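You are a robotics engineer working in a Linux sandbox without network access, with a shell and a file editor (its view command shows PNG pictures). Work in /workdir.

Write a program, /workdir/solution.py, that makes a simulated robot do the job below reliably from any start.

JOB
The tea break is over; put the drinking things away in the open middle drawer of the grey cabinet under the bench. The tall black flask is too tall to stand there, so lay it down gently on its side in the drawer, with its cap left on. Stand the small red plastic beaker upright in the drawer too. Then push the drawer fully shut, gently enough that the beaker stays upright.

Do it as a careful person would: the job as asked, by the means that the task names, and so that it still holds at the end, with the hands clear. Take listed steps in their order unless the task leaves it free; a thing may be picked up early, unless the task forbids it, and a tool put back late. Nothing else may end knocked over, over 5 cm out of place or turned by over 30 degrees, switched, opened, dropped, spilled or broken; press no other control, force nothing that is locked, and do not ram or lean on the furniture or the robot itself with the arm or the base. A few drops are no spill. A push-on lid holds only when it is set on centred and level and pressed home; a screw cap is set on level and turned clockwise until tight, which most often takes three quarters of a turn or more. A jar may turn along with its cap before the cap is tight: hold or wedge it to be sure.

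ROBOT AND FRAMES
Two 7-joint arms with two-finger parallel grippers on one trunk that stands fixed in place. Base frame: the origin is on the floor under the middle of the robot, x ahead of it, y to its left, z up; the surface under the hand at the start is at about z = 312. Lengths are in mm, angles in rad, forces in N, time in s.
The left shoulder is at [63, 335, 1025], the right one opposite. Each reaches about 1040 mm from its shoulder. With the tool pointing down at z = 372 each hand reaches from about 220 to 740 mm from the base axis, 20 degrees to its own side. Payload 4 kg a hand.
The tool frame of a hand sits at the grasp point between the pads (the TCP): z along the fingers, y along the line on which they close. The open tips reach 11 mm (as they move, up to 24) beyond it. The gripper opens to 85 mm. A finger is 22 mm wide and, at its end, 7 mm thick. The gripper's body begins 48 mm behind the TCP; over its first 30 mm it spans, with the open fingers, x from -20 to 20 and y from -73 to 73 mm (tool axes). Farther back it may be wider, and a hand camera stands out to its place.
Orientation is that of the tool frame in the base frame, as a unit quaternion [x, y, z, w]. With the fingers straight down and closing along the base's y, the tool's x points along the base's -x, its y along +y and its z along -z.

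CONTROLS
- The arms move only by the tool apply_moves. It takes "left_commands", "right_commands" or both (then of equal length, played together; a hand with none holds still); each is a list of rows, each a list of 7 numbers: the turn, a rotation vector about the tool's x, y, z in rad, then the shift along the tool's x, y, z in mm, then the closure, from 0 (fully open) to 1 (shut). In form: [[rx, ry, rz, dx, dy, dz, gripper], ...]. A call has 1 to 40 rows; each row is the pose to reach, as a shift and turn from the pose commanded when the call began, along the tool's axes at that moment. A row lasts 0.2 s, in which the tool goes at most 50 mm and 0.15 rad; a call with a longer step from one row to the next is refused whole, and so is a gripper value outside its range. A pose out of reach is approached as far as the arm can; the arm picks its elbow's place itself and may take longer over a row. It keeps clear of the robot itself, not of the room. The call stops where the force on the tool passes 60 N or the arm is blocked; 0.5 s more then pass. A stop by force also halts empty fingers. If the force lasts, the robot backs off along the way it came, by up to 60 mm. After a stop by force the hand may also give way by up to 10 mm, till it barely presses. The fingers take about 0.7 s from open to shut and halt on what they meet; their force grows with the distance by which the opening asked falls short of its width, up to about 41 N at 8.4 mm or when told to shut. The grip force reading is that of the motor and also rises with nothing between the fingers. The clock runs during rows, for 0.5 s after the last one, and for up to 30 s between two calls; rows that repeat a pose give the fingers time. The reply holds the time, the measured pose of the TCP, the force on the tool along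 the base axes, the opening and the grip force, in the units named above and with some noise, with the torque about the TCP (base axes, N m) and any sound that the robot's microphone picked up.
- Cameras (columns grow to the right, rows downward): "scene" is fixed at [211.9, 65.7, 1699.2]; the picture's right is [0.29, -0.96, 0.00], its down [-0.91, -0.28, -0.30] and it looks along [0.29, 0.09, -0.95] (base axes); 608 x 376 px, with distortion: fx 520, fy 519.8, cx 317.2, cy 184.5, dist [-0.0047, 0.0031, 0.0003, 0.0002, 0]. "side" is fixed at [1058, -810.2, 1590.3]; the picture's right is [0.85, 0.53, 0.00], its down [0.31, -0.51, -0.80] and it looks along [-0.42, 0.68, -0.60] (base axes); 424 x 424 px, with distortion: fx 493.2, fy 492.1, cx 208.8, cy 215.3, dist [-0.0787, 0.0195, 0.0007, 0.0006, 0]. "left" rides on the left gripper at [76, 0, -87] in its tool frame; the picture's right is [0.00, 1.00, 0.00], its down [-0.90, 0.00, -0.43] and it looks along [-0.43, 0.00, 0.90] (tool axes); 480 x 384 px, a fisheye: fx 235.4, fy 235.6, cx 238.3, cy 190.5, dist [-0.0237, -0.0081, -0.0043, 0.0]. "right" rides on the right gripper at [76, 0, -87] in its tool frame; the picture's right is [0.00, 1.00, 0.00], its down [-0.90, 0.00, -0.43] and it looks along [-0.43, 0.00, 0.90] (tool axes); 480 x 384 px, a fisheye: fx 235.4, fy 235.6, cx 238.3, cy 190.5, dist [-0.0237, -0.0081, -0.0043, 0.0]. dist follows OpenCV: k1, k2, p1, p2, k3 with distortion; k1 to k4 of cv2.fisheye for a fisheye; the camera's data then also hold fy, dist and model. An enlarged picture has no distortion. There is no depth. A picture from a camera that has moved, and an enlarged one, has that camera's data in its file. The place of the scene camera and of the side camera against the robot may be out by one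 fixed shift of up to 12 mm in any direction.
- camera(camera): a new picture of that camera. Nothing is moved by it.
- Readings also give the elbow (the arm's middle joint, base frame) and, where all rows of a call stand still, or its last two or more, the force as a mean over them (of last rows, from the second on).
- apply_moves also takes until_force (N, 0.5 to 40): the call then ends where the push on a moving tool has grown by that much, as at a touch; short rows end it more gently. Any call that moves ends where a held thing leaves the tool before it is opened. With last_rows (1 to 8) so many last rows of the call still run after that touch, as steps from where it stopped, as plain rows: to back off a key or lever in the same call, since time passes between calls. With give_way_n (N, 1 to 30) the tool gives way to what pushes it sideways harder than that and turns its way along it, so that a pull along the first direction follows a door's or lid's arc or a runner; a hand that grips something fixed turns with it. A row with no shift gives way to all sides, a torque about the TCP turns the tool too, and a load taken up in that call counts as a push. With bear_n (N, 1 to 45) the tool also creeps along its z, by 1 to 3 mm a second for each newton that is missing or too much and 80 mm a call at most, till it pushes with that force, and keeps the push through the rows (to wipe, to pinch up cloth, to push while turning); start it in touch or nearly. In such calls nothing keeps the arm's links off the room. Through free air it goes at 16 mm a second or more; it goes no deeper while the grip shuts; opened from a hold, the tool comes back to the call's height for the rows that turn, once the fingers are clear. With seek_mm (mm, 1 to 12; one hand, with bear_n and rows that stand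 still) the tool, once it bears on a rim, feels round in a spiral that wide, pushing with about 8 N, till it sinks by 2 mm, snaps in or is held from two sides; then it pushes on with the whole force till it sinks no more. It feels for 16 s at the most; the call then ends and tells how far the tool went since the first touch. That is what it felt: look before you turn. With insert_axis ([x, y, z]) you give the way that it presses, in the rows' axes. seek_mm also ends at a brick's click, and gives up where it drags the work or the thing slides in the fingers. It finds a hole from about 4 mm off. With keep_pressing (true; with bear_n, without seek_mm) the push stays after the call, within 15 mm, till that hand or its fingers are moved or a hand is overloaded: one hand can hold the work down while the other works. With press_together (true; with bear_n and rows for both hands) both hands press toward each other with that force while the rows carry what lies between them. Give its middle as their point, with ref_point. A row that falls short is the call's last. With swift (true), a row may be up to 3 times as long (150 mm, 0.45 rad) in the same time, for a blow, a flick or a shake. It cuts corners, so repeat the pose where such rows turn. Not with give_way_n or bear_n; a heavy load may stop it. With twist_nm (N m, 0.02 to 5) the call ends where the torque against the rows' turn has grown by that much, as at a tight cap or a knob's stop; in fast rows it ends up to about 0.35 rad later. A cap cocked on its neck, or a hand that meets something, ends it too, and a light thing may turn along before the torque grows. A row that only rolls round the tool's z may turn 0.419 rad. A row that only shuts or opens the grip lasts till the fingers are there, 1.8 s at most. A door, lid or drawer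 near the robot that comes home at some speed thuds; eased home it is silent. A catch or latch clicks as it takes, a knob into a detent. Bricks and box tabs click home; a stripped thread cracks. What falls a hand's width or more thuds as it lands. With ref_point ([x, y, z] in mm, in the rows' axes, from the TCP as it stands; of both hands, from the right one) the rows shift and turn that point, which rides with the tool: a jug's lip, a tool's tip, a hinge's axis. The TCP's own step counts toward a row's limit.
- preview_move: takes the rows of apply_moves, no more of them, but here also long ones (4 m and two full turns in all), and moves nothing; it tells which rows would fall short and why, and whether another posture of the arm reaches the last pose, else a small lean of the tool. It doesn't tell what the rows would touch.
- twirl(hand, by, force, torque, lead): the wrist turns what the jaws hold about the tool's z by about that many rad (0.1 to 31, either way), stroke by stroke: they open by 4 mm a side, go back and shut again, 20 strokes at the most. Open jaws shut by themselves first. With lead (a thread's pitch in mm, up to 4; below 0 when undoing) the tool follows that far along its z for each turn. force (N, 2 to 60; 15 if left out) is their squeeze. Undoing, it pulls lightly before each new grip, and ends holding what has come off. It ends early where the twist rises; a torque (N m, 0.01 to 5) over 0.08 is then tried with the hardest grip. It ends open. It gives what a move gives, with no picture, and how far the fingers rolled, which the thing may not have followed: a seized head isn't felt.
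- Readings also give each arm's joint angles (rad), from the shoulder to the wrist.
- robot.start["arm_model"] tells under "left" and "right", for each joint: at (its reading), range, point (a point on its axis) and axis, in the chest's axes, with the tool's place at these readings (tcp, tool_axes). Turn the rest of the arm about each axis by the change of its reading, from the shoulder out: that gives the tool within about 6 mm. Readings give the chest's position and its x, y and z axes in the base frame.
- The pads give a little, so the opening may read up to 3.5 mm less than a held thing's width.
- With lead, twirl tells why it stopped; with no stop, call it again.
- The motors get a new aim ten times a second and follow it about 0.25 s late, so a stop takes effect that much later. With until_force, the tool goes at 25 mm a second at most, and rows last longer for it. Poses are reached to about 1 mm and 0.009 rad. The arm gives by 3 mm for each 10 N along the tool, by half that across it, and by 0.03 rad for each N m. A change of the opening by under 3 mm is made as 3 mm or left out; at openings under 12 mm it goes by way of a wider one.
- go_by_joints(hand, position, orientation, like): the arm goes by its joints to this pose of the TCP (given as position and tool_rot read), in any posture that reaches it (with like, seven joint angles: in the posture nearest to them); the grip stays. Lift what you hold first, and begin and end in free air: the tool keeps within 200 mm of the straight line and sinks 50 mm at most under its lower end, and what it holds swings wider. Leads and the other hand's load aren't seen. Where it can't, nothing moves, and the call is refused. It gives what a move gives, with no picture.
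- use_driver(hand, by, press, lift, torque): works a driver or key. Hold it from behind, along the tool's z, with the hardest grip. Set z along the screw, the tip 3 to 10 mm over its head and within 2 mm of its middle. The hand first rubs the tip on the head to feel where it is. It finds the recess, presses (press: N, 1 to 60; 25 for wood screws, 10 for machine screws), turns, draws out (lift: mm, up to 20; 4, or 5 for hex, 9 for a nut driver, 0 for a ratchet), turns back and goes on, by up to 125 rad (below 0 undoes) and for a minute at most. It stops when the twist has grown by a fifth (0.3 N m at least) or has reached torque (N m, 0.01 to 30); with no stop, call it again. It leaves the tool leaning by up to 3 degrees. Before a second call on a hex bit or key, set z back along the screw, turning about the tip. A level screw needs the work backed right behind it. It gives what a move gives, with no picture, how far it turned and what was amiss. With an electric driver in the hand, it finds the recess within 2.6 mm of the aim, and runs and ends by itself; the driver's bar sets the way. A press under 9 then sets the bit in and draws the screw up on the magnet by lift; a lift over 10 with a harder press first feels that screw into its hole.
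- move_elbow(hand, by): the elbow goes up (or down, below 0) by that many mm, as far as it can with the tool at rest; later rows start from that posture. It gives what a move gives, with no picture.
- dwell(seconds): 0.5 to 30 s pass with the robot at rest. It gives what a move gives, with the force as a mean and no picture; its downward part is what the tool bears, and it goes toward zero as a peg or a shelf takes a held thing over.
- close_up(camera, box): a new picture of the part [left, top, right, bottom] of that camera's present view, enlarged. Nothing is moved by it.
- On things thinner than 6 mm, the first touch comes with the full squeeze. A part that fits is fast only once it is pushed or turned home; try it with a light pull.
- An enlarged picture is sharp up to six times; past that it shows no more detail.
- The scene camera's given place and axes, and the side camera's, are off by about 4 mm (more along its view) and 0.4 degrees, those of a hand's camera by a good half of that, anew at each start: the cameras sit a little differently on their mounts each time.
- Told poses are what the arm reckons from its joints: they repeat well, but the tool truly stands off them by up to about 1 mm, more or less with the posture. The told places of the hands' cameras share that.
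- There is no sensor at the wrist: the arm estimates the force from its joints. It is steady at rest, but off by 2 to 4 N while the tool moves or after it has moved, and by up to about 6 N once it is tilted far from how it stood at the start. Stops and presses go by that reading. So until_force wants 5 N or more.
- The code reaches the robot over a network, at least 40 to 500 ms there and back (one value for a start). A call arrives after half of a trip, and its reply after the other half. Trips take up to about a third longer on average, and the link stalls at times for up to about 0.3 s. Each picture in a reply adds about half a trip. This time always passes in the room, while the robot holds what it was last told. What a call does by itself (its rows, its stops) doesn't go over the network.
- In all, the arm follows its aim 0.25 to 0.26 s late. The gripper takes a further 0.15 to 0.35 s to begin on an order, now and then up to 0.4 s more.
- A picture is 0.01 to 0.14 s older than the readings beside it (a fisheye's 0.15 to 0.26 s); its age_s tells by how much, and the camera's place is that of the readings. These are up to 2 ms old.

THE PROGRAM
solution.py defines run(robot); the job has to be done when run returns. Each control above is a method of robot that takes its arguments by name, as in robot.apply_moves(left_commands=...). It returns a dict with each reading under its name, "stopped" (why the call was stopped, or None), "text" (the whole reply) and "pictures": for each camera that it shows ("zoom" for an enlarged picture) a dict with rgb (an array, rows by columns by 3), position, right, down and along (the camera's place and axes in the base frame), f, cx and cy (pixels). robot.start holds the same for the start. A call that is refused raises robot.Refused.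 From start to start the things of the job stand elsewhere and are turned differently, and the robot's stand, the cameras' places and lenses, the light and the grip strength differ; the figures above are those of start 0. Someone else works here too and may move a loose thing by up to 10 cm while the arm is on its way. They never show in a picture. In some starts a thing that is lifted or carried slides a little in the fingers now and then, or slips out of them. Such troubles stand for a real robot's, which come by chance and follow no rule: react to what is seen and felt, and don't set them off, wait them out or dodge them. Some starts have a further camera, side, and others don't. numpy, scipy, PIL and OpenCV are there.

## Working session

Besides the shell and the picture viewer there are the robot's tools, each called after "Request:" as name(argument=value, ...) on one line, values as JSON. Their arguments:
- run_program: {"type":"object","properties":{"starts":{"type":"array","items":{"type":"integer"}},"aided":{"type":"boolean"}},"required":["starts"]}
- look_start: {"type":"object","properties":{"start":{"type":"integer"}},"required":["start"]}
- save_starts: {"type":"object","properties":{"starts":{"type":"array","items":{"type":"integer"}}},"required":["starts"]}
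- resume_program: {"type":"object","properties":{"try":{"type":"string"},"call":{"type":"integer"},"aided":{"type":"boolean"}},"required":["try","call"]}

Start 0 reads:
clock: 0.0
left_position: [499.8, 354.9, 1072.9]
left_tool_rot: [-0.001, 1.0, 0.0, 0.0]
left_wrist_force: [0.0, 0.0, 0.0]
left_torque: [0.0, 0.0, 0.0]
left_width: 85.2
left_finger_force: 0.0
left_joint angles: [0.559, 0.396, 0.939, 1.417, -0.318, 1.487, -2.775]
left_elbow: [206.0, 248.0, 1411.0]
right_position: [452.0, -86.3, 1053.5]
right_tool_rot: [0.0, 1.0, 0.0, 0.0]
right_wrist_force: [0.0, 0.0, 0.0]
right_torque: [0.0, 0.0, 0.0]
right_width: 85.2
right_finger_force: 0.0
right_joint angles: [0.304, 0.398, -0.38, 1.367, 0.147, 1.405, 2.459]
right_elbow: [215.2, -287.1, 1414.1]
chest position: [0.1, 0.2, 1024.7]
chest axes: [[1.0, 0.0004, 0.0], [-0.0004, 1.0, 0.0], [0.0, 0.0, 1.0]]
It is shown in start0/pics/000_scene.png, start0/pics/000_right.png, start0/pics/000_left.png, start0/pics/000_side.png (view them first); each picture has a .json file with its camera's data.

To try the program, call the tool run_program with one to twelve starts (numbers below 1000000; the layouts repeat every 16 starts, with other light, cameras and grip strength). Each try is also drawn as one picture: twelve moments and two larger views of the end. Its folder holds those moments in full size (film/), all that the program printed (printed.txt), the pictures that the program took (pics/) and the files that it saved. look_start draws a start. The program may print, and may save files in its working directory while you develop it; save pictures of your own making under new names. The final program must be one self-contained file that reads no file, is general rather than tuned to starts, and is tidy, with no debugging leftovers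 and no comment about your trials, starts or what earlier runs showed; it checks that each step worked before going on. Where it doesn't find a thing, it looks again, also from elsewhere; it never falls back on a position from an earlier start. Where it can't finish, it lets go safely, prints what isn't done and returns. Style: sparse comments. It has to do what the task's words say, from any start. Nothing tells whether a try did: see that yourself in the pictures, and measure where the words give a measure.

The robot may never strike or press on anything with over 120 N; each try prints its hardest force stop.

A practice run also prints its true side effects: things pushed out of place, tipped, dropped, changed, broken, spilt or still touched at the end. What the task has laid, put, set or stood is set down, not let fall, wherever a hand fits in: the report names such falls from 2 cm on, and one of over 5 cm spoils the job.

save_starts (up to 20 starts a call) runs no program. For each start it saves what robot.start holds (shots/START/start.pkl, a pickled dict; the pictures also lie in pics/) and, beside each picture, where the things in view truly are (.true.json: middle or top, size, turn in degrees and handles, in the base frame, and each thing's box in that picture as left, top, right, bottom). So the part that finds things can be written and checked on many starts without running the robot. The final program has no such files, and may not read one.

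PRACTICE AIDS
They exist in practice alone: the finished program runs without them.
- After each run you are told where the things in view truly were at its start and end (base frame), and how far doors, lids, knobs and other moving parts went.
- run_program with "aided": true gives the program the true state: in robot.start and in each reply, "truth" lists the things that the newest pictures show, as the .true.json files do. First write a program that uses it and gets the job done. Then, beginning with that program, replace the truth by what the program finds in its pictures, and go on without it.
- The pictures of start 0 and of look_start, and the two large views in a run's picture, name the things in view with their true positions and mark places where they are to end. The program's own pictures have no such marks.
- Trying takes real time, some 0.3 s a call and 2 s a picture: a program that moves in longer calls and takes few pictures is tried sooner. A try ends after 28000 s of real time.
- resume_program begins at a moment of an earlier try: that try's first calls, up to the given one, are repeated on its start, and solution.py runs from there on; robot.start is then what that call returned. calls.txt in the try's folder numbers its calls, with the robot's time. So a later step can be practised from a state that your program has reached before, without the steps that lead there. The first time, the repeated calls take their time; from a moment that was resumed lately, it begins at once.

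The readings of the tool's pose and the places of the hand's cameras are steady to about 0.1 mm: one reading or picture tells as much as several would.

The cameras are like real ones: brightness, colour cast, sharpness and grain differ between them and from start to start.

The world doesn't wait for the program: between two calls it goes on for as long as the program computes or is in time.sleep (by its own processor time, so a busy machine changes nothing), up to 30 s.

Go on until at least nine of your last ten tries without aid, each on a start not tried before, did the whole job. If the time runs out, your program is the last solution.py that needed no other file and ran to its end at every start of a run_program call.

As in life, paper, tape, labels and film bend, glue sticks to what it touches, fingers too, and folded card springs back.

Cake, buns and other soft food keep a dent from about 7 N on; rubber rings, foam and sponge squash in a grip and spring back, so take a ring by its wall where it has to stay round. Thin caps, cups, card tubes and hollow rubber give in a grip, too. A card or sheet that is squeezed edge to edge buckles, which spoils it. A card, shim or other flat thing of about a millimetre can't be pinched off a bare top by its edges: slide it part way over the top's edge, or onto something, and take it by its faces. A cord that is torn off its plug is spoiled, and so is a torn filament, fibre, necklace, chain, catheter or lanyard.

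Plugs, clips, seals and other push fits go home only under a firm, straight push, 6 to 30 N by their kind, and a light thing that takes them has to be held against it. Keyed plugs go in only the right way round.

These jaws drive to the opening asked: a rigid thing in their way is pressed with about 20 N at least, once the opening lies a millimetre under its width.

```bash
cd /workdir; ls -laR . | head -50; cat start0/pics/*.json; nproc; free -g; python3 -c "import cv2, scipy, numpy; print(cv2.__version__, scipy.__version__, numpy.__version__)"; pip list 2>/dev/null
```

```text
.:
total 16
drwxr-xr-x  4 agent agent 4096 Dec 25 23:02 .
drwxr-xr-x 22 root  root  4096 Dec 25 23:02 ..
drwxr-xr-x  2 agent agent 4096 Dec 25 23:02 pics
drwxr-xr-x  3 agent agent 4096 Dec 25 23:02 start0

./pics:
total 8
drwxr-xr-x 2 agent agent 4096 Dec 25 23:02 .
drwxr-xr-x 4 agent agent 4096 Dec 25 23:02 ..

./start0:
total 12
drwxr-xr-x 3 agent agent 4096 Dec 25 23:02 .
drwxr-xr-x 4 agent agent 4096 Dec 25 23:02 ..
drwxr-xr-x 2 agent agent 4096 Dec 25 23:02 pics

./start0/pics:
total 1124
drwxr-xr-x 2 agent agent   4096 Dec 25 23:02 .
drwxr-xr-x 3 agent agent   4096 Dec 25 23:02 ..
-rw-r--r-- 1 agent agent    267 Jan  1  1970 000_left.json
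-rw-r--r-- 1 agent agent 265672 Jan  1  1970 000_left.png
-rw-r--r-- 1 agent agent    268 Jan  1  1970 000_right.json
-rw-r--r-- 1 agent agent 251069 Jan  1  1970 000_right.png
-rw-r--r-- 1 agent agent    273 Jan  1  1970 000_scene.json
-rw-r--r-- 1 agent agent 331228 Jan  1  1970 000_scene.png
-rw-r--r-- 1 agent agent    274 Jan  1  1970 000_side.json
-rw-r--r-- 1 agent agent 271752 Jan  1  1970 000_side.png
{"position": [423.4, 355.9, 1160.4], "right": [-0.0019, 1.0, 0.0006], "down": [0.9026, 0.0015, 0.4305], "along": [0.4305, 0.0013, -0.9026], "f": 235.4, "cx": 238.3, "cy": 190.5, "fy": 235.6, "dist": [-0.0237, -0.0081, -0.0043, 0.0], "model": "fisheye", "age_s": 0.22}{"position": [376.8, -86.5, 1139.6], "right": [-0.0015, 1.0, 0.0009], "down": [0.9022, 0.0009, 0.4314], "along": [0.4314, 0.0015, -0.9022], "f": 235.4, "cx": 238.3, "cy": 190.5, "fy": 235.6, "dist": [-0.0237, -0.0081, -0.0043, 0.0], "model": "fisheye", "age_s": 0.189}{"position": [211.9, 65.7, 1699.2], "right": [0.2893, -0.9572, 0.0], "down": [-0.9125, -0.2758, -0.3022], "along": [0.2893, 0.0875, -0.9532], "f": 520.0, "cx": 317.2, "cy": 184.5, "fy": 519.8, "dist": [-0.0047, 0.0031, 0.0003, 0.0002, 0], "model": "radial", "age_s": 0.093}{"position": [1058.0, -810.2, 1590.3], "right": [0.8502, 0.5265, 0.0], "down": [0.3145, -0.5079, -0.802], "along": [-0.4222, 0.6818, -0.5974], "f": 493.2, "cx": 208.8, "cy": 215.3, "fy": 492.1, "dist": [-0.0787, 0.0195, 0.0007, 0.0006, 0], "model": "radial", "age_s": 0.104}2
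               total        used        free      shared  buff/cache   available
Mem:               3           0           3           0           0           3
Swap:              0           0           0
4.12.0 1.16.1 2.3.5
```

View /workdir/start0/pics/000_scene.png

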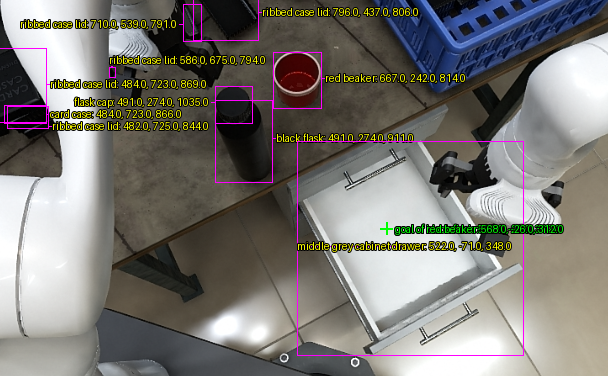

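View /workdir/start0/pics/000_side.png

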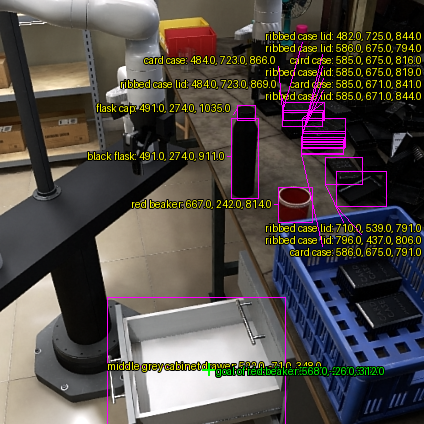

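View /workdir/start0/pics/000_left.png

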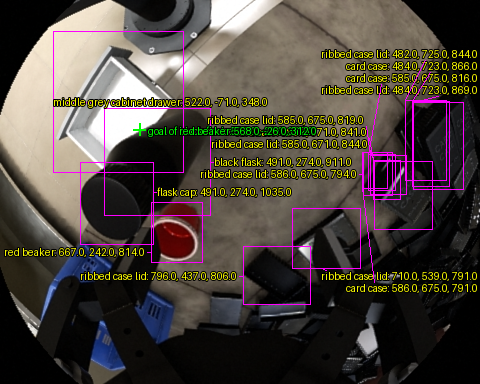

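View /workdir/start0/pics/000_right.png

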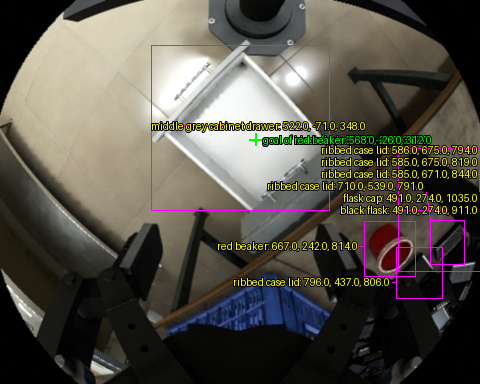

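Request:
save_starts(starts=[0,1,2,3,4,5,6,7,8,9,10,11,12,13,14,15])

```text
shots/0: start.pkl, pics/000_scene.true.json, pics/000_right.true.json, pics/000_left.true.json, pics/000_side.true.json
shots/1: start.pkl, pics/000_scene.true.json, pics/000_right.true.json, pics/000_left.true.json, pics/000_side.true.json
shots/2: start.pkl, pics/000_scene.true.json, pics/000_right.true.json, pics/000_left.true.json, pics/000_side.true.json
shots/3: start.pkl, pics/000_scene.true.json, pics/000_right.true.json, pics/000_left.true.json, pics/000_side.true.json
shots/4: start.pkl, pics/000_scene.true.json, pics/000_right.true.json, pics/000_left.true.json, pics/000_side.true.json
shots/5: start.pkl, pics/000_scene.true.json, pics/000_right.true.json, pics/000_left.true.json, pics/000_side.true.json
shots/6: start.pkl, pics/000_scene.true.json, pics/000_right.true.json, pics/000_left.true.json, pics/000_side.true.json
shots/7: start.pkl, pics/000_scene.true.json, pics/000_right.true.json, pics/000_left.true.json, pics/000_side.true.json
shots/8: start.pkl, pics/000_scene.true.json, pics/000_right.true.json, pics/000_left.true.json, pics/000_side.true.json
shots/9: start.pkl, pics/000_scene.true.json, pics/000_right.true.json, pics/000_left.true.json, pics/000_side.true.json
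shots/10: start.pkl, pics/000_scene.true.json, pics/000_right.true.json, pics/000_left.true.json, pics/000_side.true.json
shots/11: start.pkl, pics/000_scene.true.json, pics/000_right.true.json, pics/000_left.true.json, pics/000_side.true.json
shots/12: start.pkl, pics/000_scene.true.json, pics/000_right.true.json, pics/000_left.true.json, pics/000_side.true.json
shots/13: start.pkl, pics/000_scene.true.json, pics/000_right.true.json, pics/000_left.true.json, pics/000_side.true.json
shots/14: start.pkl, pics/000_scene.true.json, pics/000_right.true.json, pics/000_left.true.json, pics/000_side.true.json
shots/15: start.pkl, pics/000_scene.true.json, pics/000_right.true.json, pics/000_left.true.json, pics/000_side.true.json
```

```bash
cd /workdir; ls shots/0 shots/0/pics; cat shots/0/pics/000_scene.true.json; echo; python3 -c "
import pickle, numpy as np
s=pickle.load(open('shots/0/start.pkl','rb'))
for k,v in s.items():
    if k=='pictures':
        for c,p in v.items():
            print(c,{a:(b if a!='rgb' else b.shape) for a,b in p.items()})
    else: print(k,':',v)
"
```

```text
shots/0:
pics
start.pkl

shots/0/pics:
000_left.json
000_left.png
000_left.true.json
000_right.json
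000_right.png
000_right.true.json
000_scene.json
000_scene.png
000_scene.true.json
000_side.json
000_side.png
000_side.true.json
{"time_s": 0.0, "things": [{"name": "black flask", "centre": [491.0, 274.0, 911.0], "size": [69.0, 69.0, 263.0], "yaw": -171.0, "tilt": 0, "foot_top_z": [780.0, 1043.0], "box": [215, 100, 272, 182]}, {"name": "middle grey cabinet drawer inside", "top": [568.0, -26.0, 312.0], "size": [331.0, 466.0], "yaw": -45.0}, {"name": "red beaker", "centre": [667.0, 242.0, 814.0], "size": [86.0, 84.0, 68.0], "yaw": 37.0, "tilt": 0, "foot_top_z": [780.0, 848.0], "box": [273, 52, 321, 108]}, {"name": "middle grey cabinet drawer", "centre": [522.0, -71.0, 348.0], "handles": [[355.0, -239.0, 368.0]], "moves": "slides", "axis": [-0.71, -0.71, 0.0], "now": 400.0, "shut_open": [0.0, 455.0], "box": [297, 141, 523, 355]}, {"name": "flask cap", "centre": [491.0, 274.0, 1035.0], "size": [48.0, 48.0, 22.0], "yaw": -171.0, "tilt": 0, "foot_top_z": [1024.0, 1046.0], "box": [215, 86, 252, 123]}, {"name": "ribbed case lid", "centre": [710.0, 539.0, 791.0], "size": [125.0, 80.0, 22.0], "yaw": -48.0, "tilt": 0, "foot_top_z": [780.0, 802.0], "box": [183, 4, 201, 41]}, {"name": "ribbed case lid", "centre": [585.0, 671.0, 844.0], "size": [125.0, 80.0, 22.0], "yaw": 63.0, "tilt": 0, "foot_top_z": [833.0, 855.0]}, {"name": "card case", "centre": [585.0, 671.0, 841.0], "size": [125.0, 80.0, 22.0], "yaw": 63.0, "tilt": 0, "foot_top_z": [830.0, 852.0]}, {"name": "ribbed case lid", "centre": [796.0, 437.0, 806.0], "size": [125.0, 80.0, 22.0], "yaw": 54.0, "tilt": 166, "foot_top_z": [780.0, 832.0], "box": [193, -14, 258, 40]}, {"name": "ribbed case lid", "centre": [585.0, 675.0, 819.0], "size": [125.0, 80.0, 22.0], "yaw": 59.0, "tilt": 0, "foot_top_z": [808.0, 830.0]}, {"name": "ribbed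 case lid", "centre": [484.0, 723.0, 869.0], "size": [125.0, 80.0, 22.0], "yaw": 45.0, "tilt": 0, "foot_top_z": [858.0, 880.0], "box": [-2, 48, 46, 122]}, {"name": "card case", "centre": [585.0, 675.0, 816.0], "size": [125.0, 80.0, 22.0], "yaw": 59.0, "tilt": 0, "foot_top_z": [805.0, 827.0]}, {"name": "card case", "centre": [484.0, 723.0, 866.0], "size": [125.0, 80.0, 22.0], "yaw": 45.0, "tilt": 0, "foot_top_z": [855.0, 877.0], "box": [4, 105, 46, 123]}, {"name": "ribbed case lid", "centre": [586.0, 675.0, 794.0], "size": [125.0, 80.0, 22.0], "yaw": 63.0, "tilt": 0, "foot_top_z": [783.0, 805.0], "box": [109, 67, 115, 77]}, {"name": "ribbed case lid", "centre": [482.0, 725.0, 844.0], "size": [125.0, 80.0, 22.0], "yaw": 49.0, "tilt": 0, "foot_top_z": [833.0, 855.0], "box": [7, 106, 48, 128]}, {"name": "card case", "centre": [586.0, 675.0, 791.0], "size": [125.0, 80.0, 22.0], "yaw": 63.0, "tilt": 0, "foot_top_z": [780.0, 802.0]}]}
stopped : None
text : clock: 0.0
left_position: [499.8, 354.9, 1072.9]
left_tool_rot: [-0.001, 1.0, 0.0, 0.0]
left_wrist_force: [0.0, 0.0, 0.0]
left_torque: [0.0, 0.0, 0.0]
left_width: 85.2
left_finger_force: 0.0
left_joint angles: [0.559, 0.396, 0.939, 1.417, -0.318, 1.487, -2.775]
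left_elbow: [206.0, 248.0, 1411.0]
right_position: [452.0, -86.3, 1053.5]
right_tool_rot: [0.0, 1.0, 0.0, 0.0]
right_wrist_force: [0.0, 0.0, 0.0]
right_torque: [0.0, 0.0, 0.0]
right_width: 85.2
right_finger_force: 0.0
right_joint angles: [0.304, 0.398, -0.38, 1.367, 0.147, 1.405, 2.459]
right_elbow: [215.2, -287.1, 1414.1]
chest position: [0.1, 0.2, 1024.7]
chest axes: [[1.0, 0.0004, 0.0], [-0.0004, 1.0, 0.0], [0.0, 0.0, 1.0]]
clock : 0.0
left_position : [499.8, 354.9, 1072.9]
left_tool_rot : [-0.001, 1.0, 0.0, 0.0]
left_wrist_force : [0.0, 0.0, 0.0]
left_torque : [0.0, 0.0, 0.0]
left_width : 85.2
left_finger_force : 0.0
left_joint angles : [0.559, 0.396, 0.939, 1.417, -0.318, 1.487, -2.775]
left_elbow : [206.0, 248.0, 1411.0]
right_position : [452.0, -86.3, 1053.5]
right_tool_rot : [0.0, 1.0, 0.0, 0.0]
right_wrist_force : [0.0, 0.0, 0.0]
right_torque : [0.0, 0.0, 0.0]
right_width : 85.2
right_finger_force : 0.0
right_joint angles : [0.304, 0.398, -0.38, 1.367, 0.147, 1.405, 2.459]
right_elbow : [215.2, -287.1, 1414.1]
chest position : [0.1, 0.2, 1024.7]
chest axes : [[1.0, 0.0004, 0.0], [-0.0004, 1.0, 0.0], [0.0, 0.0, 1.0]]
scene {'position': array([ 211.9,   65.7, 1699.2]), 'right': array([ 0.2893, -0.9572,  0.    ]), 'down': array([-0.9125, -0.2758, -0.3022]), 'along': array([ 0.2893,  0.0875, -0.9532]), 'f': 520.0, 'cx': 317.2, 'cy': 184.5, 'fy': 519.8, 'dist': array([-0.0047,  0.0031,  0.0003,  0.0002,  0.    ]), 'model': 'radial', 'age_s': 0.093, 'rgb': (376, 608, 3)}
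right {'position': array([ 376.8,  -86.5, 1139.6]), 'right': array([-1.5e-03,  1.0e+00,  9.0e-04]), 'down': array([9.022e-01, 9.000e-04, 4.314e-01]), 'along': array([ 0.4314,  0.0015, -0.9022]), 'f': 235.4, 'cx': 238.3, 'cy': 190.5, 'fy': 235.6, 'dist': array([-0.0237, -0.0081, -0.0043,  0.    ]), 'model': 'fisheye', 'age_s': 0.189, 'rgb': (384, 480, 3)}
left {'position': array([ 423.4,  355.9, 1160.4]), 'right': array([-1.9e-03,  1.0e+00,  6.0e-04]), 'down': array([0.9026, 0.0015, 0.4305]), 'along': array([ 0.4305,  0.0013, -0.9026]), 'f': 235.4, 'cx': 238.3, 'cy': 190.5, 'fy': 235.6, 'dist': array([-0.0237, -0.0081, -0.0043,  0.    ]), 'model': 'fisheye', 'age_s': 0.22, 'rgb': (384, 480, 3)}
side {'position': array([1058. , -810.2, 1590.3]), 'right': array([0.8502, 0.5265, 0.    ]), 'down': array([ 0.3145, -0.5079, -0.802 ]), 'along': array([-0.4222,  0.6818, -0.5974]), 'f': 493.2, 'cx': 208.8, 'cy': 215.3, 'fy': 492.1, 'dist': array([-0.0787,  0.0195,  0.0007,  0.0006,  0.    ]), 'model': 'radial', 'age_s': 0.104, 'rgb': (424, 424, 3)}
arm_model : {'left': {'at': [0.55938, 0.39549, 0.93829, 1.41791, -0.31713, 1.4865, -2.77438], 'range': [[-3.05433, 3.05433], [-2.19911, 2.19911], [-3.05433, 3.05433], [0.03491, 2.53073], [-3.05433, 3.05433], [-2.04204, 2.04204], [-3.05433, 3.05433]], 'point': [[60.0, 330.0, -128.4], [62.9, 334.6, 0.0], [134.9, 296.9, 194.1], [205.7, 248.2, 386.3], [401.5, 317.2, 366.7], [500.0, 355.0, 357.7], [500.0, 354.8, 190.3]], 'axis': [[0.0, 0.0, -1.0], [0.5307, 0.8476, 0.0], [0.3266, -0.2045, 0.9228], [-0.3172, 0.896, 0.3108], [0.9297, 0.3584, -0.0846], [-0.3597, 0.9331, 0.0001], [-0.0004, 0.0, -1.0]], 'slides': [False, False, False, False, False, False, False], 'tcp': [500.0, 354.8, 48.2], 'tool_axes': [[-1.0, -0.0007, 0.0004], [-0.0007, 1.0, 0.0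], [-0.0004, 0.0, -1.0]]}, 'right': {'at': [0.30421, 0.39741, -0.38101, 1.36642, 0.14661, 1.40464, 2.45934], 'range': [[-3.05433, 3.05433], [-2.19911, 2.19911], [-3.05433, 3.05433], [0.03491, 2.53073], [-3.05433, 3.05433], [-2.04204, 2.04204], [-3.05433, 3.05433]], 'point': [[60.0, -330.0, -128.4], [61.6, -335.1, 0.0], [141.2, -316.8, 194.0], [215.1, -287.4, 388.9], [370.8, -152.8, 355.5], [451.7, -86.8, 338.0], [451.7, -86.6, 170.5]], 'axis': [[0.0, 0.0, 1.0], [-0.2995, 0.9541, 0.0], [-0.3693, -0.1159, -0.922], [-0.6052, 0.7829, 0.144], [-0.7655, -0.622, 0.1648], [-0.6306, 0.7761, -0.0001], [-0.0005, -0.0003, 1.0]], 'slides': [False, False, False, False, False, False, False], 'tcp': [451.8, -86.5, 28.5], 'tool_axes': [[-1.0, -0.0001, -0.0005], [-0.0001, 1.0, 0.0003], [0.0005, 0.0003, -1.0]]}}
```

```bash
cd /workdir; mkdir -p dev; cat > dev/summ.py <<'E'
import json,glob,pickle,sys,numpy as np
for i in map(int,sys.argv[1:]):
    T={}
    for f in glob.glob(f'shots/{i}/pics/*.true.json'):
        for t in json.load(open(f))['things']:
            T.setdefault(t['name'],t)
    s=pickle.load(open(f'shots/{i}/start.pkl','rb'))
    print('---',i,list(s['pictures']),s['left_position'],s['right_position'],s['chest position'],s['chest axes'][0], s['pictures']['scene']['position'])
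    for n in ['black flask','flask cap','red beaker','middle grey cabinet drawer inside','middle grey cabinet drawer']:
        t=T.get(n)
        if t: print('   ',n,{k:v for k,v in t.items() if k not in('name','box','tilt','moves')})
    print('    others',[n for n in T if n not in ['black flask','flask cap','red beaker','middle grey cabinet drawer inside','middle grey cabinet drawer']])
E
python3 dev/summ.py $(seq 0 15)
python3 -c "
from PIL import Image
for cam,(w,h) in dict(scene=(608,376),side=(424,424),left=(480,384),right=(480,384)).items():
  for part in range(2):
    im=Image.new('RGB',(w*3,h*3))
    for k in range(8):
        i=part*8+k
        try: im.paste(Image.open(f'shots/{i}/pics/000_{cam}.png'),((k%3)*w,(k//3)*h))
        except Exception as e: print(e)
    im.save(f'dev/m_{cam}{part}.png')
"
```

```text
--- 0 ['scene', 'right', 'left', 'side'] [499.8, 354.9, 1072.9] [452.0, -86.3, 1053.5] [0.1, 0.2, 1024.7] [1.0, 0.0004, 0.0] [ 211.9   65.7 1699.2]
    black flask {'centre': [491.0, 274.0, 911.0], 'size': [69.0, 69.0, 263.0], 'yaw': -171.0, 'foot_top_z': [780.0, 1043.0]}
    flask cap {'centre': [491.0, 274.0, 1035.0], 'size': [48.0, 48.0, 22.0], 'yaw': -171.0, 'foot_top_z': [1024.0, 1046.0]}
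    red beaker {'centre': [667.0, 242.0, 814.0], 'size': [86.0, 84.0, 68.0], 'yaw': 37.0, 'foot_top_z': [780.0, 848.0]}
    middle grey cabinet drawer inside {'top': [568.0, -26.0, 312.0], 'size': [331.0, 466.0], 'yaw': -45.0}
    middle grey cabinet drawer {'centre': [522.0, -71.0, 348.0], 'handles': [[355.0, -239.0, 368.0]], 'axis': [-0.71, -0.71, 0.0], 'now': 400.0, 'shut_open': [0.0, 455.0]}
    others ['ribbed case lid', 'card case']
--- 1 ['scene', 'right', 'left', 'side'] [404.5, 218.1, 1146.4] [435.8, -144.9, 1138.3] [0.1, -0.2, 1025.0] [1.0, 0.0, 0.0] [ 727.8 -288.7 1618.8]
    black flask {'centre': [605.0, 165.0, 911.0], 'size': [69.0, 69.0, 263.0], 'yaw': 78.0, 'foot_top_z': [780.0, 1043.0]}
    flask cap {'centre': [605.0, 165.0, 1035.0], 'size': [48.0, 48.0, 22.0], 'yaw': 78.0, 'foot_top_z': [1024.0, 1046.0]}
    red beaker {'centre': [726.0, 313.0, 814.0], 'size': [86.0, 84.0, 68.0], 'yaw': -155.0, 'foot_top_z': [780.0, 848.0]}
    middle grey cabinet drawer inside {'top': [568.0, -26.0, 312.0], 'size': [331.0, 466.0], 'yaw': -45.0}
    middle grey cabinet drawer {'centre': [522.0, -72.0, 348.0], 'handles': [[355.0, -239.0, 368.0]], 'axis': [-0.71, -0.71, 0.0], 'now': 400.0, 'shut_open': [0.0, 455.0]}
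    others []
--- 2 ['scene', 'right', 'left', 'side'] [408.3, 211.8, 1128.0] [438.0, -138.9, 1113.6] [-0.1, -0.0, 1024.9] [1.0, 0.0004, 0.0] [ 662.4 -301.7 1651.8]
    black flask {'centre': [529.0, 307.0, 911.0], 'size': [69.0, 69.0, 263.0], 'yaw': -123.0, 'foot_top_z': [780.0, 1043.0]}
    flask cap {'centre': [529.0, 307.0, 1035.0], 'size': [48.0, 48.0, 22.0], 'yaw': -123.0, 'foot_top_z': [1024.0, 1046.0]}
    red beaker {'centre': [801.0, 210.0, 814.0], 'size': [86.0, 84.0, 68.0], 'yaw': -89.0, 'foot_top_z': [780.0, 848.0]}
    middle grey cabinet drawer inside {'top': [603.0, -61.0, 312.0], 'size': [331.0, 466.0], 'yaw': -45.0}
    middle grey cabinet drawer {'centre': [558.0, -107.0, 348.0], 'handles': [[390.0, -274.0, 368.0]], 'axis': [-0.71, -0.71, 0.0], 'now': 400.0, 'shut_open': [0.0, 455.0]}
    others []
--- 3 ['scene', 'right', 'left', 'side'] [403.4, 221.5, 1112.6] [445.1, -114.8, 1083.8] [-0.1, -0.1, 1024.9] [1.0, 0.0, 0.0] [ 554.8 -169.6 1684.8]
    black flask {'centre': [707.0, 235.0, 911.0], 'size': [69.0, 69.0, 263.0], 'yaw': 13.0, 'foot_top_z': [780.0, 1043.0]}
    flask cap {'centre': [707.0, 235.0, 1035.0], 'size': [48.0, 48.0, 22.0], 'yaw': 13.0, 'foot_top_z': [1024.0, 1046.0]}
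    red beaker {'centre': [643.0, 401.0, 814.0], 'size': [86.0, 84.0, 68.0], 'yaw': 145.0, 'foot_top_z': [780.0, 848.0]}
    middle grey cabinet drawer inside {'top': [639.0, -26.0, 312.0], 'size': [331.0, 466.0], 'yaw': -45.0}
    middle grey cabinet drawer {'centre': [593.0, -72.0, 348.0], 'handles': [[426.0, -239.0, 368.0]], 'axis': [-0.71, -0.71, 0.0], 'now': 400.0, 'shut_open': [0.0, 455.0]}
    others []
--- 4 ['scene', 'right', 'left', 'side'] [468.4, 275.2, 1100.9] [426.1, -173.2, 1108.6] [-0.0, -0.1, 1024.8] [1.0, 0.0004, 0.0] [ 197.7  -16.5 1690. ]
    black flask {'centre': [544.0, 248.0, 911.0], 'size': [69.0, 69.0, 263.0], 'yaw': 6.0, 'foot_top_z': [780.0, 1043.0]}
    flask cap {'centre': [544.0, 248.0, 1035.0], 'size': [48.0, 48.0, 22.0], 'yaw': 6.0, 'foot_top_z': [1024.0, 1046.0]}
    red beaker {'centre': [681.0, 213.0, 814.0], 'size': [86.0, 84.0, 68.0], 'yaw': -132.0, 'foot_top_z': [780.0, 848.0]}
    middle grey cabinet drawer inside {'top': [603.0, -61.0, 312.0], 'size': [331.0, 466.0], 'yaw': -45.0}
    middle grey cabinet drawer {'centre': [558.0, -107.0, 348.0], 'handles': [[390.0, -274.0, 368.0]], 'axis': [-0.71, -0.71, 0.0], 'now': 400.0, 'shut_open': [0.0, 455.0]}
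    others []
--- 5 ['scene', 'right', 'left', 'side'] [287.1, 594.3, 1076.7] [434.3, -150.6, 1078.3] [0.1, -0.0, 1024.9] [1.0, 0.0004, 0.0] [ 167.7  161.9 1796.5]
    black flask {'centre': [633.0, 324.0, 911.0], 'size': [69.0, 69.0, 263.0], 'yaw': 157.0, 'foot_top_z': [780.0, 1043.0]}
    red beaker {'centre': [682.0, 141.0, 814.0], 'size': [86.0, 84.0, 68.0], 'yaw': 135.0, 'foot_top_z': [780.0, 848.0]}
    middle grey cabinet drawer inside {'top': [674.0, -61.0, 312.0], 'size': [331.0, 466.0], 'yaw': -45.0}
    middle grey cabinet drawer {'centre': [628.0, -107.0, 348.0], 'handles': [[461.0, -274.0, 368.0]], 'axis': [-0.71, -0.71, 0.0], 'now': 400.0, 'shut_open': [0.0, 455.0]}
    others ['ribbed case lid', 'card case']
--- 6 ['scene', 'right', 'left', 'side'] [446.1, 310.5, 1068.6] [454.9, -67.4, 1087.9] [0.2, -0.1, 1024.7] [1.0, 0.0, 0.0] [ 303.2   78.8 1747.5]
    black flask {'centre': [455.0, 372.0, 911.0], 'size': [69.0, 69.0, 263.0], 'yaw': -143.0, 'foot_top_z': [780.0, 1043.0]}
    flask cap {'centre': [455.0, 372.0, 1035.0], 'size': [48.0, 48.0, 22.0], 'yaw': -143.0, 'foot_top_z': [1024.0, 1046.0]}
    red beaker {'centre': [693.0, 314.0, 814.0], 'size': [86.0, 84.0, 68.0], 'yaw': 121.0, 'foot_top_z': [780.0, 848.0]}
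    middle grey cabinet drawer inside {'top': [639.0, -26.0, 312.0], 'size': [331.0, 466.0], 'yaw': -45.0}
    middle grey cabinet drawer {'centre': [593.0, -72.0, 348.0], 'handles': [[426.0, -239.0, 368.0]], 'axis': [-0.71, -0.71, 0.0], 'now': 400.0, 'shut_open': [0.0, 455.0]}
    others []
--- 7 ['scene', 'right', 'left', 'side'] [458.3, 292.8, 1084.8] [446.1, -111.0, 1065.0] [-0.1, -0.0, 1024.8] [1.0, 0.0, 0.0] [ 473.4 -205.4 2109.3]
    black flask {'centre': [455.0, 336.0, 911.0], 'size': [69.0, 69.0, 263.0], 'yaw': 167.0, 'foot_top_z': [780.0, 1043.0]}
    flask cap {'centre': [455.0, 336.0, 1035.0], 'size': [48.0, 48.0, 22.0], 'yaw': 166.0, 'foot_top_z': [1024.0, 1046.0]}
    red beaker {'centre': [725.0, 209.0, 814.0], 'size': [86.0, 84.0, 68.0], 'yaw': 142.0, 'foot_top_z': [780.0, 848.0]}
    middle grey cabinet drawer inside {'top': [639.0, -97.0, 312.0], 'size': [331.0, 466.0], 'yaw': -45.0}
    middle grey cabinet drawer {'centre': [593.0, -142.0, 348.0], 'handles': [[426.0, -310.0, 368.0]], 'axis': [-0.71, -0.71, 0.0], 'now': 400.0, 'shut_open': [0.0, 455.0]}
    others ['ribbed case lid', 'card case']
--- 8 ['scene', 'right', 'left', 'side'] [435.7, 147.8, 1100.0] [423.4, -180.6, 1144.4] [0.1, -0.1, 1024.8] [1.0, 0.0004, 0.0] [ 574.7 -149.4 2132.9]
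    black flask {'centre': [499.0, 270.0, 911.0], 'size': [69.0, 69.0, 263.0], 'yaw': 30.0, 'foot_top_z': [780.0, 1043.0]}
    flask cap {'centre': [499.0, 270.0, 1035.0], 'size': [48.0, 48.0, 22.0], 'yaw': 30.0, 'foot_top_z': [1024.0, 1046.0]}
    red beaker {'centre': [735.0, 106.0, 814.0], 'size': [86.0, 84.0, 68.0], 'yaw': -15.0, 'foot_top_z': [780.0, 848.0]}
    middle grey cabinet drawer inside {'top': [674.0, -132.0, 312.0], 'size': [331.0, 466.0], 'yaw': -45.0}
    middle grey cabinet drawer {'centre': [629.0, -177.0, 348.0], 'handles': [[461.0, -345.0, 368.0]], 'axis': [-0.71, -0.71, 0.0], 'now': 400.0, 'shut_open': [0.0, 455.0]}
    others []
--- 9 ['scene', 'right', 'left', 'side'] [481.9, 251.2, 1071.8] [441.5, -129.8, 1135.9] [-0.2, 0.0, 1024.8] [1.0, 0.0004, 0.0] [ 234.5  -76.9 1741. ]
    black flask {'centre': [441.0, 393.0, 911.0], 'size': [69.0, 69.0, 263.0], 'yaw': -118.0, 'foot_top_z': [780.0, 1043.0]}
    flask cap {'centre': [441.0, 393.0, 1035.0], 'size': [48.0, 48.0, 22.0], 'yaw': -118.0, 'foot_top_z': [1024.0, 1046.0]}
    red beaker {'centre': [695.0, 224.0, 814.0], 'size': [86.0, 84.0, 68.0], 'yaw': -78.0, 'foot_top_z': [780.0, 848.0]}
    middle grey cabinet drawer inside {'top': [603.0, -61.0, 312.0], 'size': [331.0, 466.0], 'yaw': -45.0}
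    middle grey cabinet drawer {'centre': [558.0, -107.0, 348.0], 'handles': [[390.0, -274.0, 368.0]], 'axis': [-0.71, -0.71, 0.0], 'now': 400.0, 'shut_open': [0.0, 455.0]}
    others []
--- 10 ['scene', 'right', 'left', 'side'] [417.8, 192.5, 1135.5] [439.6, -133.6, 1060.3] [-0.0, -0.0, 1024.8] [1.0, 0.0, 0.0] [ 530.9 -355.8 2026.1]
    black flask {'centre': [499.0, 252.0, 911.0], 'size': [69.0, 69.0, 263.0], 'yaw': -12.0, 'foot_top_z': [780.0, 1043.0]}
    flask cap {'centre': [499.0, 252.0, 1035.0], 'size': [48.0, 48.0, 22.0], 'yaw': -12.0, 'foot_top_z': [1024.0, 1046.0]}
    red beaker {'centre': [664.0, 378.0, 814.0], 'size': [86.0, 84.0, 68.0], 'yaw': 92.0, 'foot_top_z': [780.0, 848.0]}
    middle grey cabinet drawer inside {'top': [639.0, -97.0, 312.0], 'size': [331.0, 466.0], 'yaw': -45.0}
    middle grey cabinet drawer {'centre': [593.0, -142.0, 348.0], 'handles': [[426.0, -310.0, 368.0]], 'axis': [-0.71, -0.71, 0.0], 'now': 400.0, 'shut_open': [0.0, 455.0]}
    others []
--- 11 ['scene', 'right', 'left', 'side'] [459.2, 587.3, 1022.4] [466.7, -278.0, 1054.9] [-0.0, -0.2, 1024.7] [1.0, 0.0002, 0.0] [ 609.   233.6 1822.6]
    black flask {'centre': [897.0, 1.0, 911.0], 'size': [69.0, 69.0, 263.0], 'yaw': -29.0, 'foot_top_z': [780.0, 1043.0]}
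    red beaker {'centre': [817.0, -154.0, 814.0], 'size': [86.0, 84.0, 68.0], 'yaw': -83.0, 'foot_top_z': [780.0, 848.0]}
    middle grey cabinet drawer inside {'top': [504.0, -179.0, 312.0], 'size': [331.0, 466.0], 'yaw': -135.0}
    middle grey cabinet drawer {'centre': [459.0, -133.0, 348.0], 'handles': [[291.0, 34.0, 368.0]], 'axis': [-0.71, 0.71, 0.0], 'now': 400.0, 'shut_open': [0.0, 455.0]}
    others ['ribbed case lid', 'card case', 'finished case crate']
--- 12 ['scene', 'right', 'left', 'side'] [454.0, 298.1, 1109.0] [434.0, -151.8, 1062.6] [0.1, -0.2, 1024.9] [1.0, 0.0004, 0.0] [ 479.6 -264.3 1751.6]
    black flask {'centre': [486.0, 350.0, 911.0], 'size': [69.0, 69.0, 263.0], 'yaw': 82.0, 'foot_top_z': [780.0, 1043.0]}
    flask cap {'centre': [486.0, 349.0, 1035.0], 'size': [48.0, 48.0, 22.0], 'yaw': 82.0, 'foot_top_z': [1024.0, 1046.0]}
    red beaker {'centre': [621.0, 199.0, 814.0], 'size': [86.0, 84.0, 68.0], 'yaw': 54.0, 'foot_top_z': [780.0, 848.0]}
    middle grey cabinet drawer inside {'top': [639.0, -97.0, 312.0], 'size': [331.0, 466.0], 'yaw': -45.0}
    middle grey cabinet drawer {'centre': [593.0, -142.0, 348.0], 'handles': [[426.0, -310.0, 368.0]], 'axis': [-0.71, -0.71, 0.0], 'now': 400.0, 'shut_open': [0.0, 455.0]}
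    others ['ribbed case lid', 'card case']
--- 13 ['scene', 'right', 'left', 'side'] [289.2, 591.2, 1127.6] [443.9, -120.8, 1113.2] [-0.1, -0.0, 1024.8] [1.0, 0.0, 0.0] [ -50.6  220.5 2074.4]
    black flask {'centre': [636.0, 327.0, 911.0], 'size': [69.0, 69.0, 263.0], 'yaw': -56.0, 'foot_top_z': [780.0, 1043.0]}
    red beaker {'centre': [726.0, 95.0, 814.0], 'size': [86.0, 84.0, 68.0], 'yaw': -132.0, 'foot_top_z': [780.0, 848.0]}
    middle grey cabinet drawer inside {'top': [603.0, -62.0, 312.0], 'size': [331.0, 466.0], 'yaw': -45.0}
    middle grey cabinet drawer {'centre': [558.0, -107.0, 348.0], 'handles': [[390.0, -274.0, 368.0]], 'axis': [-0.71, -0.71, 0.0], 'now': 400.0, 'shut_open': [0.0, 455.0]}
    others ['ribbed case lid', 'card case']
--- 14 ['scene', 'right', 'left', 'side'] [463.8, 283.5, 1106.9] [441.7, -127.7, 1062.1] [-0.2, -0.0, 1024.8] [1.0, 0.0004, 0.0] [ 105.3  -25.9 1681.8]
    black flask {'centre': [377.0, 367.0, 911.0], 'size': [69.0, 69.0, 263.0], 'yaw': 148.0, 'foot_top_z': [780.0, 1043.0]}
    flask cap {'centre': [377.0, 367.0, 1035.0], 'size': [48.0, 48.0, 22.0], 'yaw': 148.0, 'foot_top_z': [1024.0, 1046.0]}
    red beaker {'centre': [717.0, 293.0, 814.0], 'size': [86.0, 84.0, 68.0], 'yaw': 62.0, 'foot_top_z': [780.0, 848.0]}
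    middle grey cabinet drawer inside {'top': [568.0, -26.0, 312.0], 'size': [331.0, 466.0], 'yaw': -45.0}
    middle grey cabinet drawer {'centre': [522.0, -71.0, 348.0], 'handles': [[355.0, -239.0, 368.0]], 'axis': [-0.71, -0.71, 0.0], 'now': 400.0, 'shut_open': [0.0, 455.0]}
    others []
--- 15 ['scene', 'right', 'left', 'side'] [425.5, 492.4, 1069.7] [373.9, 43.4, 1022.7] [-0.1, 0.1, 1024.9] [1.0, 0.0, 0.0] [ 546.7  107.5 1709.5]
    black flask {'centre': [268.0, 587.0, 911.0], 'size': [69.0, 69.0, 263.0], 'yaw': 83.0, 'foot_top_z': [780.0, 1043.0]}
    flask cap {'centre': [268.0, 587.0, 1035.0], 'size': [48.0, 48.0, 22.0], 'yaw': 83.0, 'foot_top_z': [1024.0, 1046.0]}
    red beaker {'centre': [492.0, 671.0, 814.0], 'size': [86.0, 84.0, 68.0], 'yaw': -47.0, 'foot_top_z': [780.0, 848.0]}
    middle grey cabinet drawer inside {'top': [520.0, 433.0, 312.0], 'size': [331.0, 466.0], 'yaw': 0.0}
    middle grey cabinet drawer {'centre': [520.0, 369.0, 348.0], 'handles': [[520.0, 132.0, 368.0]], 'axis': [0.0, -1.0, 0.0], 'now': 400.0, 'shut_open': [0.0, 455.0]}
    others []
```

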